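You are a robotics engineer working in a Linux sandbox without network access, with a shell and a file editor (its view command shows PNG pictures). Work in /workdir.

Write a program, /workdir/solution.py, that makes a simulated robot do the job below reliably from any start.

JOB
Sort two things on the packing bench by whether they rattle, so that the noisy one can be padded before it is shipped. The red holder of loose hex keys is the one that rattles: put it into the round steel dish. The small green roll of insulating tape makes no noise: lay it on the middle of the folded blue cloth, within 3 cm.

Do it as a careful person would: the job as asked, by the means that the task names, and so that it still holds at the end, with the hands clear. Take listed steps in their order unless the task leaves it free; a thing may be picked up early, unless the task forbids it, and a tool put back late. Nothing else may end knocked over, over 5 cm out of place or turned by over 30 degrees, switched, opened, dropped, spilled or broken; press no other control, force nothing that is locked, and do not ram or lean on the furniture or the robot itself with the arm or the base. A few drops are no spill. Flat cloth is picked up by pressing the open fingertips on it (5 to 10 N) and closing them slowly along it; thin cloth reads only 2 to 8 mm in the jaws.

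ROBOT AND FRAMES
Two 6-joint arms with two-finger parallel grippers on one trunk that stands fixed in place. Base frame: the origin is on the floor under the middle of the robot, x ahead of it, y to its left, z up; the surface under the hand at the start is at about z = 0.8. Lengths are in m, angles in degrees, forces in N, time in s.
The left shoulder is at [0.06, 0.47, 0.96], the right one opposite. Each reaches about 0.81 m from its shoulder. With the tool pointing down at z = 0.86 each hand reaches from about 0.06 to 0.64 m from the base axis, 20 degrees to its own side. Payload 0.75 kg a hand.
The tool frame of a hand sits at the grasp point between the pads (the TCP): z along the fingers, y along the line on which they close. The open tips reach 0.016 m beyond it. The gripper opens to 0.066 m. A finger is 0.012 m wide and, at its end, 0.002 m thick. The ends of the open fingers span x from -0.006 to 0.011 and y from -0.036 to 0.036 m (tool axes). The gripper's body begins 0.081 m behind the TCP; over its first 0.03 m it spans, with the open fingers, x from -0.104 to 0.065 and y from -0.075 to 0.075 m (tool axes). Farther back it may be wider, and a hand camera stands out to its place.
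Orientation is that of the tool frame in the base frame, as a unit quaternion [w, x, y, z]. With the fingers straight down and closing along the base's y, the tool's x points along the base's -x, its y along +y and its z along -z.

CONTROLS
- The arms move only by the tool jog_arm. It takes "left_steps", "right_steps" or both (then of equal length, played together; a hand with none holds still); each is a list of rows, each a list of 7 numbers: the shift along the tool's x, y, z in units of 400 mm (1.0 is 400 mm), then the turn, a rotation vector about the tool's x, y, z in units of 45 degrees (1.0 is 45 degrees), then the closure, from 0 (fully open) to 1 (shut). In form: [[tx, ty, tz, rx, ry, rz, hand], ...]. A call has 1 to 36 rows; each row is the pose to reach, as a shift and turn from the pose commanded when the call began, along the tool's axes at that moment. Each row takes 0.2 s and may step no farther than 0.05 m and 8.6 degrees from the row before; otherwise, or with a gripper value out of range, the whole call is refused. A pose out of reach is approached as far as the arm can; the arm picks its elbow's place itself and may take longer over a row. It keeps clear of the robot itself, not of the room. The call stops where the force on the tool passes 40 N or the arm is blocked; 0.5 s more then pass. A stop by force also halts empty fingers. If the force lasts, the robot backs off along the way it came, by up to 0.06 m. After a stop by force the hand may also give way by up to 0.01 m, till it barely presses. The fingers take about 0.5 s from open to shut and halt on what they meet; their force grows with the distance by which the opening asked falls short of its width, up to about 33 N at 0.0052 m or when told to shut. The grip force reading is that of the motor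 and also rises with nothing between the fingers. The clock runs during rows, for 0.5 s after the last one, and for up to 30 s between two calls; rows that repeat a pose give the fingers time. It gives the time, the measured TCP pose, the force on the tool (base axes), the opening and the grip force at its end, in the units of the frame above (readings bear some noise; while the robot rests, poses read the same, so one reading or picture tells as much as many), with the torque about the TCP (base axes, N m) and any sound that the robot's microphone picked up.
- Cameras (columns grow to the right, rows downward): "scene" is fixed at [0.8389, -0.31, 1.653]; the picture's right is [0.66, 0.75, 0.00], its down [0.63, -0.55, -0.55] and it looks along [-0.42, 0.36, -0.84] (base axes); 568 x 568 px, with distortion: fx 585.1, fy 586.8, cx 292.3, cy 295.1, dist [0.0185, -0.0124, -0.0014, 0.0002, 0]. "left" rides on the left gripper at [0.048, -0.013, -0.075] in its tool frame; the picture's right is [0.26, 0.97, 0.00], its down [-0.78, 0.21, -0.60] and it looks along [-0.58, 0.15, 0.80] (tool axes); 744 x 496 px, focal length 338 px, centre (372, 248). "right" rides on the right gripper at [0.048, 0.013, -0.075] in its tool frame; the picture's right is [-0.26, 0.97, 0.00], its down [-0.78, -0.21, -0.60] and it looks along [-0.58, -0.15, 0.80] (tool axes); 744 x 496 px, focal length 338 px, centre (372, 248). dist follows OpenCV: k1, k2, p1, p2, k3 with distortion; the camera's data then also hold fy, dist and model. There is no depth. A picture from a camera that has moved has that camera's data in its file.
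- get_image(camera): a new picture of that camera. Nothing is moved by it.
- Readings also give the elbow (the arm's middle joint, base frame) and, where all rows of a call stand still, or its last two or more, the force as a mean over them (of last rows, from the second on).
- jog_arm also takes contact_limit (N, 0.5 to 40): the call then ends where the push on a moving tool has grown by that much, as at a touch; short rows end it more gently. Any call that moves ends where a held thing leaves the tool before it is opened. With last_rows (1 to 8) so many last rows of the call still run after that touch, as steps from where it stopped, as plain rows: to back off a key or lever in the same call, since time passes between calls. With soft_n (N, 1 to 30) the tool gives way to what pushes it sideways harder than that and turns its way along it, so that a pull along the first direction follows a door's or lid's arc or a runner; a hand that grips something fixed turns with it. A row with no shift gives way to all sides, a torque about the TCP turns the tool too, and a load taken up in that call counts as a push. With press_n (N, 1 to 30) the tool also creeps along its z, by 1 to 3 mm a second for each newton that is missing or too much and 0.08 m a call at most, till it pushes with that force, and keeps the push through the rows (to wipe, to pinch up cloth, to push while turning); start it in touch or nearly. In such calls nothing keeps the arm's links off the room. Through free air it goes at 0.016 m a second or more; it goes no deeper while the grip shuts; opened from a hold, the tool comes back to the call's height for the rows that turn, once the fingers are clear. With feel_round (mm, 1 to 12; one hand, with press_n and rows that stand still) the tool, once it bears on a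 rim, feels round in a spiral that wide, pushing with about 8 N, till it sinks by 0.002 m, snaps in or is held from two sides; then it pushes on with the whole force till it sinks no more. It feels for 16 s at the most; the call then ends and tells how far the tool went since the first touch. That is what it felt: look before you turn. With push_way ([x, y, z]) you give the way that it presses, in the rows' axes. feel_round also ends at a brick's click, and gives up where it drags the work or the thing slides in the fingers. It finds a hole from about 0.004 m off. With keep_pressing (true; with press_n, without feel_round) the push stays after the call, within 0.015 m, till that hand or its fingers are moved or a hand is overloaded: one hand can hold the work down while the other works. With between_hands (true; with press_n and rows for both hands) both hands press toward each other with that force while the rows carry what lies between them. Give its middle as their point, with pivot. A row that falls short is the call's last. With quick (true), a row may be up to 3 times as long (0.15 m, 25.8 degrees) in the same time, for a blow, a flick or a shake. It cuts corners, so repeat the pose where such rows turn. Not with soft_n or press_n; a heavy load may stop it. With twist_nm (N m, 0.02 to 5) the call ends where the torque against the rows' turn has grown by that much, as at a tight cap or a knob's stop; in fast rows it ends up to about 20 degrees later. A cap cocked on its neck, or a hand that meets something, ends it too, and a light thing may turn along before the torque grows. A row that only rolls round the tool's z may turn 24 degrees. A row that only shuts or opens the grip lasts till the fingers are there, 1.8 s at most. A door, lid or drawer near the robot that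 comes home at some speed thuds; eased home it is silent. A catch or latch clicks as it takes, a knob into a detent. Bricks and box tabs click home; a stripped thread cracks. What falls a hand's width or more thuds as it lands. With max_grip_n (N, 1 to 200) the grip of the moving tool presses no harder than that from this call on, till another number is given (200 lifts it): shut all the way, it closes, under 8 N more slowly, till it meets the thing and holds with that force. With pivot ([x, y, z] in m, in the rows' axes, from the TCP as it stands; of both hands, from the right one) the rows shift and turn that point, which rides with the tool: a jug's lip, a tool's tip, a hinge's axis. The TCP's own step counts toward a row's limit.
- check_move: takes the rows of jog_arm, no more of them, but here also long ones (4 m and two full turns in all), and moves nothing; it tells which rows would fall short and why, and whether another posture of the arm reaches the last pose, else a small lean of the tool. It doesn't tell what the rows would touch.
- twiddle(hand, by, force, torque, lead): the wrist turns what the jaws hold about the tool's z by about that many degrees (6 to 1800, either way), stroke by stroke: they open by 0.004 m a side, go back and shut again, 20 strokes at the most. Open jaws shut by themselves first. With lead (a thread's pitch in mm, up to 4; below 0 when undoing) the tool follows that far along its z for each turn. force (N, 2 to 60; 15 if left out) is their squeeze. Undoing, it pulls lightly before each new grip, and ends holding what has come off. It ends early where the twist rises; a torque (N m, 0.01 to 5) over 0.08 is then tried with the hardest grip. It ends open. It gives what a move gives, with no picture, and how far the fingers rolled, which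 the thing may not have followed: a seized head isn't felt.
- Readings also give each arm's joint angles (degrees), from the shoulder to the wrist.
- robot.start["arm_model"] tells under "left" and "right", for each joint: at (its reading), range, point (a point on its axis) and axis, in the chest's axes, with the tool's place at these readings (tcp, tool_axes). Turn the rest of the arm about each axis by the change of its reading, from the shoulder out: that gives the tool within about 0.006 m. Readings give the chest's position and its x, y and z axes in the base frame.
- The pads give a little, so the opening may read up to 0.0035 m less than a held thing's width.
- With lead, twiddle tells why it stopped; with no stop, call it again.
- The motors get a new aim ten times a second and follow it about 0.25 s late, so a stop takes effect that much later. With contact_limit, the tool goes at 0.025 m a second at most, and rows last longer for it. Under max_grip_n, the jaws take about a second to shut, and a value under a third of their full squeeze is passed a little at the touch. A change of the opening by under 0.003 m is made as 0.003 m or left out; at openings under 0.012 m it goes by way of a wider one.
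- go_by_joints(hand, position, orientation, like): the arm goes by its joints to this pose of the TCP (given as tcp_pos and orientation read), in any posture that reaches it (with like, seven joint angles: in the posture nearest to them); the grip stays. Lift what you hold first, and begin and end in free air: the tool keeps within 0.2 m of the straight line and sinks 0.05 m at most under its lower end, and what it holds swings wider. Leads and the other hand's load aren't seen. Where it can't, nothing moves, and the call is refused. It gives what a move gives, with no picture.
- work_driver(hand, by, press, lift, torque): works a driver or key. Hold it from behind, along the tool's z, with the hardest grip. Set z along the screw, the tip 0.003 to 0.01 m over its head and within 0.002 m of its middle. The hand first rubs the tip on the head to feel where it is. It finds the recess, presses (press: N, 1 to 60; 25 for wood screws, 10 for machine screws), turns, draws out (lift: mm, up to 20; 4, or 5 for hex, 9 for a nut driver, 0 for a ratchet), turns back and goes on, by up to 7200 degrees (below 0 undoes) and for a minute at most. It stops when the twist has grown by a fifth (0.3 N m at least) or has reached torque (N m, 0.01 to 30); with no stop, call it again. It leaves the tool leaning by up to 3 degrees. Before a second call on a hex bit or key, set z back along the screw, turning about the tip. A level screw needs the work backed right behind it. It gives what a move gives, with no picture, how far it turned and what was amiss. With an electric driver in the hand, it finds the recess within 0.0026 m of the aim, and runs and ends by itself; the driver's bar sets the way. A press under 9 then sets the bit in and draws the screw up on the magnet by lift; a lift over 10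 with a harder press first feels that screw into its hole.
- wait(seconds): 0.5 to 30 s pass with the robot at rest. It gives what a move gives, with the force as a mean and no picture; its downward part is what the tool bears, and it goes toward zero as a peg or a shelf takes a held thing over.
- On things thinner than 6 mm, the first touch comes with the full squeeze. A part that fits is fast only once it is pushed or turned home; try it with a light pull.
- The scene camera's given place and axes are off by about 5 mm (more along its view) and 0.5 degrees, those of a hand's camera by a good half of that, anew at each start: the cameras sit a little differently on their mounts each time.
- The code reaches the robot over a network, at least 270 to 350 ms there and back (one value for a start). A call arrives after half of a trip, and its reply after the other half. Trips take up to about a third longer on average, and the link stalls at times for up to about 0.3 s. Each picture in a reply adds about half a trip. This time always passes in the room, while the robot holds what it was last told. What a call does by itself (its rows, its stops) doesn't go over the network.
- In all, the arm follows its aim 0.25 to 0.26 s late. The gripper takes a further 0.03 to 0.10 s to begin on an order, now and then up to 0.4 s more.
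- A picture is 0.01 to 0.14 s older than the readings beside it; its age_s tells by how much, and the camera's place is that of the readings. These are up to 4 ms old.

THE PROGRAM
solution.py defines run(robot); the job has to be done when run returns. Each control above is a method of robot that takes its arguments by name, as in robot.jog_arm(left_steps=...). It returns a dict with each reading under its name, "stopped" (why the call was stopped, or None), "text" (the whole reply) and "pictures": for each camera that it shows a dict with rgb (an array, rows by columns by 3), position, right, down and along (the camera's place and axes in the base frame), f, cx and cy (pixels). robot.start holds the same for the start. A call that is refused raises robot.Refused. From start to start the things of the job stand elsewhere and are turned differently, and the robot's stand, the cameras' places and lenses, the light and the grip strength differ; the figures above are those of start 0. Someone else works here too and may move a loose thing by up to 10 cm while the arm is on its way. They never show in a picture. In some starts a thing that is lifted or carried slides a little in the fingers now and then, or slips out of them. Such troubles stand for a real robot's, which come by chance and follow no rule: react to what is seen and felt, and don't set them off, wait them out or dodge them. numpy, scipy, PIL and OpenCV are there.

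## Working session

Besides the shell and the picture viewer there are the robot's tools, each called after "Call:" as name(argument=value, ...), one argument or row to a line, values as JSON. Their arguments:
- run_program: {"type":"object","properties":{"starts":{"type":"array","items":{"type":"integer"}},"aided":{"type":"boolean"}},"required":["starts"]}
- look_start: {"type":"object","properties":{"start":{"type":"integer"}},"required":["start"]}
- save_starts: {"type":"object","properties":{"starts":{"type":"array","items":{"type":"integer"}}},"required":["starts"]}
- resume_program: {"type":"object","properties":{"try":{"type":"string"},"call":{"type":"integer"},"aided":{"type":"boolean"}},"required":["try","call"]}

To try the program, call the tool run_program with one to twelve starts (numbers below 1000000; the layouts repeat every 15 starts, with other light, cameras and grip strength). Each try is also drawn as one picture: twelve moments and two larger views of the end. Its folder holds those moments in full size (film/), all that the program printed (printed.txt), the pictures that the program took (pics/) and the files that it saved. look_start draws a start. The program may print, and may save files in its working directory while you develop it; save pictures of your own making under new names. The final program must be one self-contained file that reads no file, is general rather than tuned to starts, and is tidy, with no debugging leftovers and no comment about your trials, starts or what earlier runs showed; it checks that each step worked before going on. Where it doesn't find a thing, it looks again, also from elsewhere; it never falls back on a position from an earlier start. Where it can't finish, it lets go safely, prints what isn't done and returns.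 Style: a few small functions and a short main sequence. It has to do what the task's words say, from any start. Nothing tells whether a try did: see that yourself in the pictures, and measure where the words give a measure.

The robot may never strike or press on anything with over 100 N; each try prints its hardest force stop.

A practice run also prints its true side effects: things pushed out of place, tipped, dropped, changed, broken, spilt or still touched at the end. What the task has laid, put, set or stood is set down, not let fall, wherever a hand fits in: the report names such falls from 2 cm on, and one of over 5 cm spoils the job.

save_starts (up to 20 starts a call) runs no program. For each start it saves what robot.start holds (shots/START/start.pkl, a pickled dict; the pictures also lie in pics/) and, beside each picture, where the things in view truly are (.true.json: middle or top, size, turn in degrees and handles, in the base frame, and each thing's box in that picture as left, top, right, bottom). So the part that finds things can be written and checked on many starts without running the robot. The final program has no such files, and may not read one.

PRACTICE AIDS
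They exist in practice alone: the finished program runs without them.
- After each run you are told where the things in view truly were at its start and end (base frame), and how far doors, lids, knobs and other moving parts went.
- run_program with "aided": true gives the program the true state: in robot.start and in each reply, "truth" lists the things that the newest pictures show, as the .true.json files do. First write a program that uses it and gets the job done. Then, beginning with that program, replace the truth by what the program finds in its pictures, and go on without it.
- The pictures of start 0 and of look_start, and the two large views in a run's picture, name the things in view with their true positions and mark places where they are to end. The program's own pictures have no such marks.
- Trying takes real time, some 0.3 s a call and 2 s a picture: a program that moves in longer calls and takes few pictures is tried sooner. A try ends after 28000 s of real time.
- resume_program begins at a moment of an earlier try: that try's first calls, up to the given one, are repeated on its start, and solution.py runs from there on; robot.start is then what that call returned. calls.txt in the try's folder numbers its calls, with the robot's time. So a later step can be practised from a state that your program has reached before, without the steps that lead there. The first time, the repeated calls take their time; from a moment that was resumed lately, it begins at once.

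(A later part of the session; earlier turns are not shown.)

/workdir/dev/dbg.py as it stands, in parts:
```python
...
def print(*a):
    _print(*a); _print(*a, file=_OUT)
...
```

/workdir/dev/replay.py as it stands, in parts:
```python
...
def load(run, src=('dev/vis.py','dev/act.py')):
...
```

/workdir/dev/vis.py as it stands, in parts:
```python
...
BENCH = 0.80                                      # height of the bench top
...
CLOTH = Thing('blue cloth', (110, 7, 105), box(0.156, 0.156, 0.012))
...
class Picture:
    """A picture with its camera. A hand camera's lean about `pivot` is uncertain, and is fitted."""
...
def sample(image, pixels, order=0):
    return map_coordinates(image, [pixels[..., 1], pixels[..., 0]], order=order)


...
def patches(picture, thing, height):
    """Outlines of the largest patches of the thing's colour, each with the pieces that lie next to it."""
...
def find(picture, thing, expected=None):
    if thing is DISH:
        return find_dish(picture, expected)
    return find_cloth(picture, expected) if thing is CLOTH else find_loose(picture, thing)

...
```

Call:
save_starts(
  starts=[140,141,142,143,144,145,146,147,148,149,150,151,152,153,154,155,156,157,158,159],
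)

```text
shots/140: start.pkl, pics/000_scene.true.json, pics/000_right.true.json, pics/000_left.true.json
shots/141: start.pkl, pics/000_scene.true.json, pics/000_right.true.json, pics/000_left.true.json
shots/142: start.pkl, pics/000_scene.true.json, pics/000_right.true.json, pics/000_left.true.json
shots/143: start.pkl, pics/000_scene.true.json, pics/000_right.true.json, pics/000_left.true.json
shots/144: start.pkl, pics/000_scene.true.json, pics/000_right.true.json, pics/000_left.true.json
shots/145: start.pkl, pics/000_scene.true.json, pics/000_right.true.json, pics/000_left.true.json
shots/146: start.pkl, pics/000_scene.true.json, pics/000_right.true.json, pics/000_left.true.json
shots/147: start.pkl, pics/000_scene.true.json, pics/000_right.true.json, pics/000_left.true.json
shots/148: start.pkl, pics/000_scene.true.json, pics/000_right.true.json, pics/000_left.true.json
shots/149: start.pkl, pics/000_scene.true.json, pics/000_right.true.json, pics/000_left.true.json
shots/150: start.pkl, pics/000_scene.true.json, pics/000_right.true.json, pics/000_left.true.json
shots/151: start.pkl, pics/000_scene.true.json, pics/000_right.true.json, pics/000_left.true.json
shots/152: start.pkl, pics/000_scene.true.json, pics/000_right.true.json, pics/000_left.true.json
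shots/153: start.pkl, pics/000_scene.true.json, pics/000_right.true.json, pics/000_left.true.json
shots/154: start.pkl, pics/000_scene.true.json, pics/000_right.true.json, pics/000_left.true.json
shots/155: start.pkl, pics/000_scene.true.json, pics/000_right.true.json, pics/000_left.true.json
shots/156: start.pkl, pics/000_scene.true.json, pics/000_right.true.json, pics/000_left.true.json
shots/157: start.pkl, pics/000_scene.true.json, pics/000_right.true.json, pics/000_left.true.json
shots/158: start.pkl, pics/000_scene.true.json, pics/000_right.true.json, pics/000_left.true.json
shots/159: start.pkl, pics/000_scene.true.json, pics/000_right.true.json, pics/000_left.true.json
```

Call:
save_starts(
  starts=[160,161,162,163,164,165,166,167,168,169,170,171,172,173,174,175,176,177,178,179],
)

```text
shots/160: start.pkl, pics/000_scene.true.json, pics/000_right.true.json, pics/000_left.true.json
shots/161: start.pkl, pics/000_scene.true.json, pics/000_right.true.json, pics/000_left.true.json
shots/162: start.pkl, pics/000_scene.true.json, pics/000_right.true.json, pics/000_left.true.json
shots/163: start.pkl, pics/000_scene.true.json, pics/000_right.true.json, pics/000_left.true.json
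shots/164: start.pkl, pics/000_scene.true.json, pics/000_right.true.json, pics/000_left.true.json
shots/165: start.pkl, pics/000_scene.true.json, pics/000_right.true.json, pics/000_left.true.json
shots/166: start.pkl, pics/000_scene.true.json, pics/000_right.true.json, pics/000_left.true.json
shots/167: start.pkl, pics/000_scene.true.json, pics/000_right.true.json, pics/000_left.true.json
shots/168: start.pkl, pics/000_scene.true.json, pics/000_right.true.json, pics/000_left.true.json
shots/169: start.pkl, pics/000_scene.true.json, pics/000_right.true.json, pics/000_left.true.json
shots/170: start.pkl, pics/000_scene.true.json, pics/000_right.true.json, pics/000_left.true.json
shots/171: start.pkl, pics/000_scene.true.json, pics/000_right.true.json, pics/000_left.true.json
shots/172: start.pkl, pics/000_scene.true.json, pics/000_right.true.json, pics/000_left.true.json
shots/173: start.pkl, pics/000_scene.true.json, pics/000_right.true.json, pics/000_left.true.json
shots/174: start.pkl, pics/000_scene.true.json, pics/000_right.true.json, pics/000_left.true.json
shots/175: start.pkl, pics/000_scene.true.json, pics/000_right.true.json, pics/000_left.true.json
shots/176: start.pkl, pics/000_scene.true.json, pics/000_right.true.json, pics/000_left.true.json
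shots/177: start.pkl, pics/000_scene.true.json, pics/000_right.true.json, pics/000_left.true.json
shots/178: start.pkl, pics/000_scene.true.json, pics/000_right.true.json, pics/000_left.true.json
shots/179: start.pkl, pics/000_scene.true.json, pics/000_right.true.json, pics/000_left.true.json
```

```bash
cd /workdir; cat dev/t_scene.py; ls shots | wc -l; grep -n '' runs/017_start67/trace.txt | cut -c1-220 | sed -n '62,95p'
```

```text
import pickle,json,sys,time; sys.path.insert(0,'dev')
from vis import *
N={'hex ':HOLDER,'insu':TAPE,'fold':CLOTH,'stee':DISH}
E={k:[] for k in N}; t0=time.time()
for i in range(int(sys.argv[1]),int(sys.argv[2])):
    s=pickle.load(open(f'shots/{i}/start.pkl','rb')); p=Picture(s['pictures']['scene'])
    T={t['name'][:4]:t for t in json.load(open(f'shots/{i%15}/pics/000_scene.true.json'))['things']}
    for k,th in N.items():
        f=find(p,th)
        if f is None: print(i,k,'none',DBG if k=='stee' else '',T[k]['centre']); continue
        e=(f.foot[:2]-T[k]['centre'][:2])*1000; per=180 if k=='hex ' else 90
        ye=(f.yaw-T[k]['yaw']+per/2)%per-per/2
        E[k].append([*e,ye,f.miss*1000,f.seen])
        if np.hypot(*e)>25 or f.seen<.6: print(i,k,e.round(0),round(ye),round(f.miss*1000,1),round(f.seen,2))
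for k,v in E.items():
    v=np.array(v); print(k,len(v),'med',np.median(v,0).round(1),'sd',v.std(0).round(1),'max',abs(v).max(0).round(1))
print(time.time()-t0)
180
62:     find ('steel dish', ([601, 105, 800], 0, [0.0, -0.0], 0.0, 1.0, ''), [1.37, 1.0, 1.37])
63:     find_thing ([599, 106, 814], 145, [-0.0, 0.0], 1.9, 0.96, 'SIDE')
64:     is_placed True
65:     survey True
66:  pic 8 scene call 45 hex [0.608, 0.111, 0.828]-34.0 stee[0.607, 0.11, 0.821]33.0 insu[0.297, -0.021, 0.809]90.0 fold[0.467, -0.335, 0.81]-140.0
67:     find ('blue cloth', ([460, -345, 800], 41, [-0.0, 0.0], 1.9, 0.99, ''), '')
68:     find_thing ([289, -28, 800], 29, [-0.0, 0.0], 0.4, 1.0, '')
69:     is_placed False
70:     survey False
71:   jaws [0.037] 0.0376 0.0 [ 289. -401. 1039.] 
72:     choose_grip [62.62640951  0.          0.        ]
73:99 r d384 at [262 -37 924] err [ 3 -1  0] [62 -1 -1] q [76 -1 77  3] F [-3 -5  2] w37.6 
74:  pic 9 right call 48 hex [0.608, 0.111, 0.828]-34.0 stee[0.607, 0.11, 0.821]33.0 insu[0.297, -0.021, 0.809]90.0 fold[0.467, -0.335, 0.81]-140.0
75:     find_thing ([297, -31, 801], 14, [0.0, 0.0], 0.1, 0.9, '')
76:103 r d54 at [275 -20 875] err [-2  0  0] [63  0  0] q [74  0 72  2] F [ -9 -17   1] w37.6 
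77:104 r d10 at [278 -16 868] err [1 4 3] [63  1  0] q [74  0 70  1] F [0 3 6] w37.6 
78:106 r d8 at [277 -20 860] err [ 1  0 -1] [63  0  0] q [76  0 69  1] F [3 7 4] w37.6 
79:108 r d4 at [278 -20 858] err [1 0 2] [63  1  0] q [76  0 68  1] F [2 4 5] w37.6 
80:109 r d4 at [278 -20 854] err [1 0 0] [63  1  0] q [76  0 68  1] F [1 4 6] w37.6 
81:111 r d4 at [277 -21 850] err [ 0 -1  0] [63  1  0] q [77  0 67  1] F [1 4 6] w37.6 
82:  pic 10 right call 55 hex [0.608, 0.111, 0.828]-34.0 stee[0.607, 0.11, 0.821]33.0 insu[0.392, -0.02, 0.809]89.0 fold[0.467, -0.335, 0.81]-140.0
83:     find_thing None
84:     line_up None
85:114 r d50 at [275 -27 876] err [ -2  -6 -24] [63 -2  0] q [74  0 74  1] F [  0  -2 -10] w37.6 
86:116 r d24 at [275 -27 900] err [0 0 0] [63 -2  0] q [72  0 78  1] F [-1 -2 -9] w37.6 
87:121 r d399 at [ 290 -400 1040] err [0 0 0] [17  1  2] q [115   2  87  -3] F [ 5  4 -4] w37.6 
88:  pic 11 scene call 59 hex [0.608, 0.111, 0.828]-34.0 stee[0.607, 0.11, 0.821]33.0 insu[0.392, -0.02, 0.809]89.0 fold[0.467, -0.335, 0.81]-140.0
89:     find ('blue cloth', ([460, -345, 800], 41, [-0.0, 0.0], 1.9, 0.99, ''), '')
90:     find_thing ([384, -27, 800], 31, [-0.0, 0.0], 0.4, 1.0, '')
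91:     is_placed False
92:     survey False
93:   jaws [0.037] 0.0376 0.0 [ 290. -400. 1040.] 
94:     choose_grip [53.83763044  3.          0.        ]
95:128 r d389 at [353 -38 927] err [ 3 -4  4] [53  3 -1] q [64 -1 79  3] F [-12 -20  -4] w37.6 
```

```bash
cd /workdir && OMP_NUM_THREADS=1 python dev/t_scene.py 60 180 > /tmp/a.txt 2>&1; cat /tmp/a.txt; python - <<'EOF'
from PIL import Image, ImageDraw
for name,rng in (('a',range(60,120)),('b',range(120,180))):
    M=Image.new('RGB',(190*10,190*6))
    for n,i in enumerate(rng):
        im=Image.open(f'shots/{i}/pics/000_scene.png').convert('RGB').resize((190,190)); ImageDraw.Draw(im).text((3,3),str(i),fill=(255,255,0))
        M.paste(im,(190*(n%10),190*(n//10)))
    M.save(f'/tmp/m{name}.png')
EOF
```

```text
61 insu none  [0.257, -0.053, 0.809]
63 hex  [ 5. -1.] 0 0.3 0.58
70 stee [1. 1.] -6 0.0 0.53
74 fold [-62.  -8.] 2 12.1 0.84
76 insu [-1. -8.] 17 2.3 0.58
76 fold none  [0.363, -0.236, 0.81]
80 hex  [ 9. -5.] 1 1.4 0.5
80 stee [12. -4.] 26 0.0 0.58
95 hex  [3. 4.] 0 1.1 0.5
95 fold none  [0.361, -0.226, 0.81]
107 fold none  [0.382, -0.21, 0.81]
122 stee none [np.float32(0.65), np.float32(1.0), np.float32(0.65)] [0.613, 0.207, 0.821]
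125 hex  [ 5. -5.] -1 1.4 0.52
140 hex  [-8. -1.] 0 1.7 0.5
145 hex  [-24.  -6.] 1 1.5 0.71
145 fold [-23. -13.] 0 2.0 1.0
172 fold none  [0.467, -0.335, 0.81]
hex  120 med [-1.1 -0.1  0.4  1.   1. ] sd [6.3 7.4 1.1 0.5 0.1] max [24.2 23.8  5.1  2.6  1. ]
insu 119 med [-0.6 -0.1 -9.3  0.6  1. ] sd [ 6.6  7.2 27.7  0.7  0.1] max [18.9 20.1 44.9  4.7  1. ]
fold 116 med [-0.6  0.1  0.4  2.   1. ] sd [8.8 7.8 1.1 1.9 0. ] max [62.2 23.6  5.4 12.1  1.1]
stee 119 med [ 0.8  0.6 -6.   0.   1. ] sd [ 5.6  6.6 27.7  0.   0.1] max [14.1 18.2 43.   0.   1. ]
129.67062878608704
```

View /tmp/ma.png

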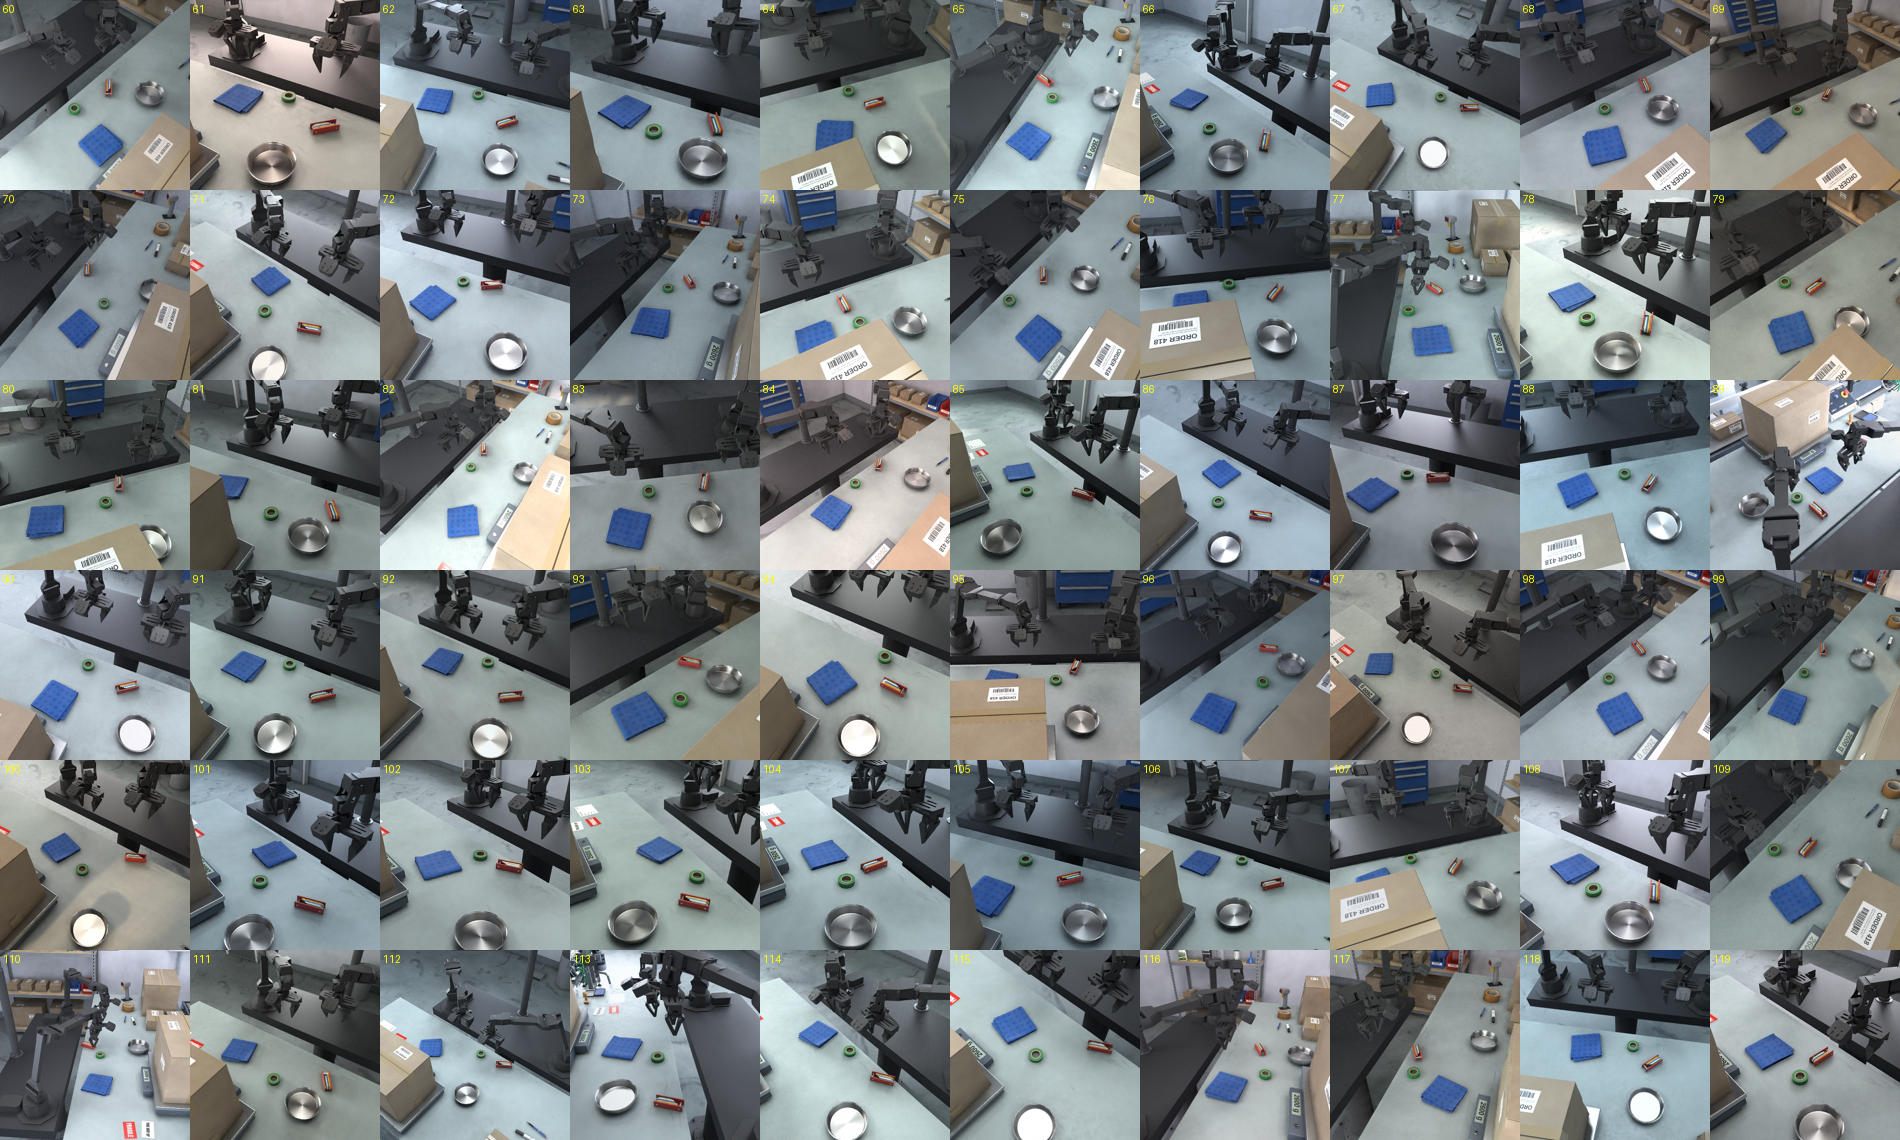

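```bash
cd /workdir && cat > /tmp/moves.py <<'EOF'
import re,glob,numpy as np
seen=set()
for f in sorted(glob.glob('runs/*/trace.txt')):
    last={}; st=f.split('start')[1].split('/')[0]; touched=set(); 
    for l in open(f):
        if l.startswith('   jaws [0]') or 'DROP' in l: touched.add(cur)
        m=re.match(r'\d+ ([lr]) d',l)
        if m: cur={'l':'hex ','r':'insu'}[m[1]]
        if l.startswith('  pic'):
            for k,x in re.findall(r'(hex |insu|stee|fold)\[([^\]]*)\]',l):
                p=np.array([float(a) for a in x.split(',')])
                if k in last and k not in touched and np.hypot(*(p-last[k])[:2])>0.025 and (st,k) not in seen:
                    seen.add((st,k)); sg=1 if k in('hex ','stee') else -1
                    d=lambda q:np.hypot(q[0]-.06,q[1]-.47*sg)
                    print(f[5:-10],k,last[k][:2],p[:2],((p-last[k])[:2]*1000).round(),round(d(last[k]),3),round(d(p),3))
                last[k]=p
print(len({f.split('start')[1] for f in glob.glob('runs/*/trace.txt')}))
EOF
python /tmp/moves.py
cat > /tmp/warm.py <<'EOF'
import pickle,json,sys; sys.path.insert(0,'dev')
from vis import *
rows=[]
for i in range(0,180):
    s=pickle.load(open(f'shots/{i}/start.pkl','rb')); p=Picture(s['pictures']['scene'])
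    outs=list(patches(p,CLOTH,BENCH))
    if not outs: print(i,'nopatch'); continue
    outline=outs[0]
    hull = cv2.convexHull(outline.astype(np.float32))[:, 0]
    sides = np.roll(hull, -1, 0) - hull
    lengths = np.linalg.norm(sides, axis=1)
    which, part = np.divmod(np.interp(np.linspace(0, lengths.sum(), 120, endpoint=False), np.r_[0, lengths.cumsum()], np.arange(len(hull) + 1)), 1)
    which = which.astype(int)
    pixels = hull[which] + part[:, None] * sides[which]
    outward = (sides[:, ::-1] * [1, -1] / lengths[:, None])[which]
    logs = np.log(cv2.GaussianBlur(p.rgb.astype(np.float32), (0, 0), 1.2) + 5); warm=logs[...,0]-logs[...,2]
    bare=p.bare()>0; ref=np.percentile(warm[bare],35)
    w=sample(warm,pixels+4*outward)-ref; b=sample(p.bare(),pixels+4*outward)>0
    f=find(p,CLOTH)
    rows.append((i,b.mean(),*np.percentile(w[b],[0,25,50,75,90,100]),f.miss*1000 if f else -1,f.seen if f else -1))
rows=np.array(rows); np.set_printoptions(suppress=True,precision=2,linewidth=200)
print(rows[(rows[:,7]>0.08)|(rows[:,8]>3.5)|(rows[:,9]<0.85)]); print(np.percentile(rows,[5,50,95],axis=0))
EOF
OMP_NUM_THREADS=1 python /tmp/warm.py
```

```text
007_start0 hex  [0.375 0.106] [0.378 0.014] [  3. -92.] 0.481 0.556
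007_start10 stee [0.737 0.216] [0.63  0.257] [-107.   41.] 0.723 0.608
009_start19 hex  [0.442 0.153] [0.515 0.137] [ 73. -16.] 0.496 0.564
009_start25 hex  [0.312 0.187] [0.346 0.105] [ 34. -82.] 0.379 0.464
009_start8 hex  [0.326 0.253] [0.385 0.312] [59. 59.] 0.343 0.361
009_start9 hex  [0.315 0.213] [0.334 0.303] [19. 90.] 0.362 0.321
010_start15 hex  [0.375 0.106] [0.447 0.039] [ 72. -67.] 0.481 0.579
010_start18 hex  [0.34  0.128] [0.337 0.182] [-3. 54.] 0.442 0.4
010_start23 hex  [0.326 0.253] [0.356 0.199] [ 30. -54.] 0.343 0.401
010_start24 hex  [0.315 0.213] [0.388 0.168] [ 73. -45.] 0.362 0.446
012_start17 insu [ 0.271 -0.017] [ 0.277 -0.076] [  6. -59.] 0.5 0.45
013_start17 hex  [0.399 0.179] [0.367 0.235] [-32.  56.] 0.447 0.387
014_start20 hex  [0.261 0.172] [0.314 0.173] [53.  1.] 0.359 0.391
014_start24 stee [0.557 0.274] [0.635 0.284] [78. 10.] 0.534 0.604
015_start30 hex  [0.375 0.106] [0.352 0.011] [-23. -95.] 0.481 0.544
015_start34 hex  [0.442 0.153] [0.496 0.153] [54.  0.] 0.496 0.539
015_start40 hex  [0.312 0.187] [0.364 0.12 ] [ 52. -67.] 0.379 0.464
016_start33 hex  [0.34  0.128] [0.385 0.104] [ 45. -24.] 0.442 0.489
016_start43 hex  [0.498 0.189] [0.567 0.119] [ 69. -70.] 0.52 0.617
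017_start64 hex  [0.442 0.153] [0.5   0.177] [58. 24.] 0.496 0.529
017_start67 insu [ 0.297 -0.021] [ 0.392 -0.02 ] [95.  1.] 0.508 0.559
017_start72 hex  [0.371 0.115] [0.467 0.101] [ 96. -14.] 0.472 0.549
017_start74 hex  [0.328 0.055] [0.362 0.111] [34. 56.] 0.494 0.469
47
[[  4.     1.    -0.02  -0.     0.01   0.02   0.25   0.32   6.55   0.92]
 [ 24.     1.    -0.03  -0.02  -0.01  -0.     0.     0.     3.53   0.99]
 [ 32.     1.    -0.04  -0.02  -0.01  -0.01   0.29   0.31   3.11   0.99]
 [ 36.     1.    -0.04  -0.02  -0.     0.     0.29   0.29   2.38   0.99]
 [ 55.     1.    -0.04  -0.02  -0.01   0.01   0.1    0.29   2.29   0.97]
 [ 57.     1.    -0.02  -0.01   0.     0.01   0.01   0.02   3.56   0.99]
 [ 64.     1.    -0.03  -0.01   0.     0.27   0.29   0.31  10.76   0.88]
 [ 74.     1.    -0.04  -0.01   0.     0.27   0.28   0.3   12.15   0.84]
 [ 76.     1.    -0.03  -0.01  -0.     0.29   0.3    0.3   -1.    -1.  ]
 [ 81.     0.98  -0.03  -0.02  -0.01   0.26   0.29   0.32  12.07   0.73]
 [ 95.     1.    -0.04  -0.02  -0.01   0.28   0.29   0.3   -1.    -1.  ]
 [105.     1.    -0.03  -0.01   0.     0.01   0.28   0.29   5.16   0.93]
 [107.     1.    -0.05  -0.02  -0.01   0.26   0.27   0.28  -1.    -1.  ]
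 [112.     1.    -0.02  -0.     0.01   0.01   0.29   0.3    5.33   0.92]
 [122.     0.84  -0.05  -0.02  -0.01  -0.01   0.     0.02   7.25   0.73]
 [124.     1.    -0.03  -0.01   0.     0.19   0.26   0.28   8.26   0.91]
 [135.     0.99  -0.06  -0.     0.     0.01   0.17   0.31   3.16   0.95]
 [140.     1.    -0.04  -0.02  -0.02   0.21   0.26   0.28   4.4    0.96]
 [142.     1.    -0.04  -0.02  -0.01   0.01   0.02   0.28   2.41   0.97]
 [154.     1.    -0.01  -0.     0.01   0.02   0.27   0.3    3.4    0.96]
 [156.     1.    -0.02  -0.01  -0.01  -0.     0.01   0.29   1.84   1.  ]
 [158.     1.    -0.03  -0.01  -0.     0.01   0.01   0.24   1.84   0.99]
 [159.     1.    -0.05  -0.02  -0.02  -0.01  -0.     0.01   3.55   0.97]
 [160.     1.    -0.05  -0.02  -0.01   0.     0.01   0.02   4.57   0.97]
 [162.     1.    -0.03  -0.     0.     0.27   0.29   0.3    6.44   0.94]
 [172.     1.    -0.02  -0.01  -0.     0.27   0.28   0.29  -1.    -1.  ]
 [174.     1.    -0.04  -0.02  -0.01  -0.01  -0.     0.01   3.56   0.98]]
[[  8.95   1.    -0.06  -0.03  -0.02  -0.01  -0.     0.01   1.08   0.88]
 [ 89.5    1.    -0.04  -0.01  -0.01   0.     0.01   0.02   1.94   0.99]
 [170.05   1.    -0.02  -0.     0.     0.19   0.28   0.3    4.6    1.02]]
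```

```bash
cd /workdir && python - <<'EOF'
from PIL import Image, ImageDraw
ids=[61,122,160,145,172,124]
M=Image.new('RGB',(568*3,568*2))
for n,i in enumerate(ids):
    im=Image.open(f'shots/{i}/pics/000_scene.png').convert('RGB'); ImageDraw.Draw(im).text((3,3),str(i),fill=(255,255,0))
    M.paste(im,(568*(n%3),568*(n//3)))
M.save('/tmp/m.png')
EOF
```

```text
(no output)
```

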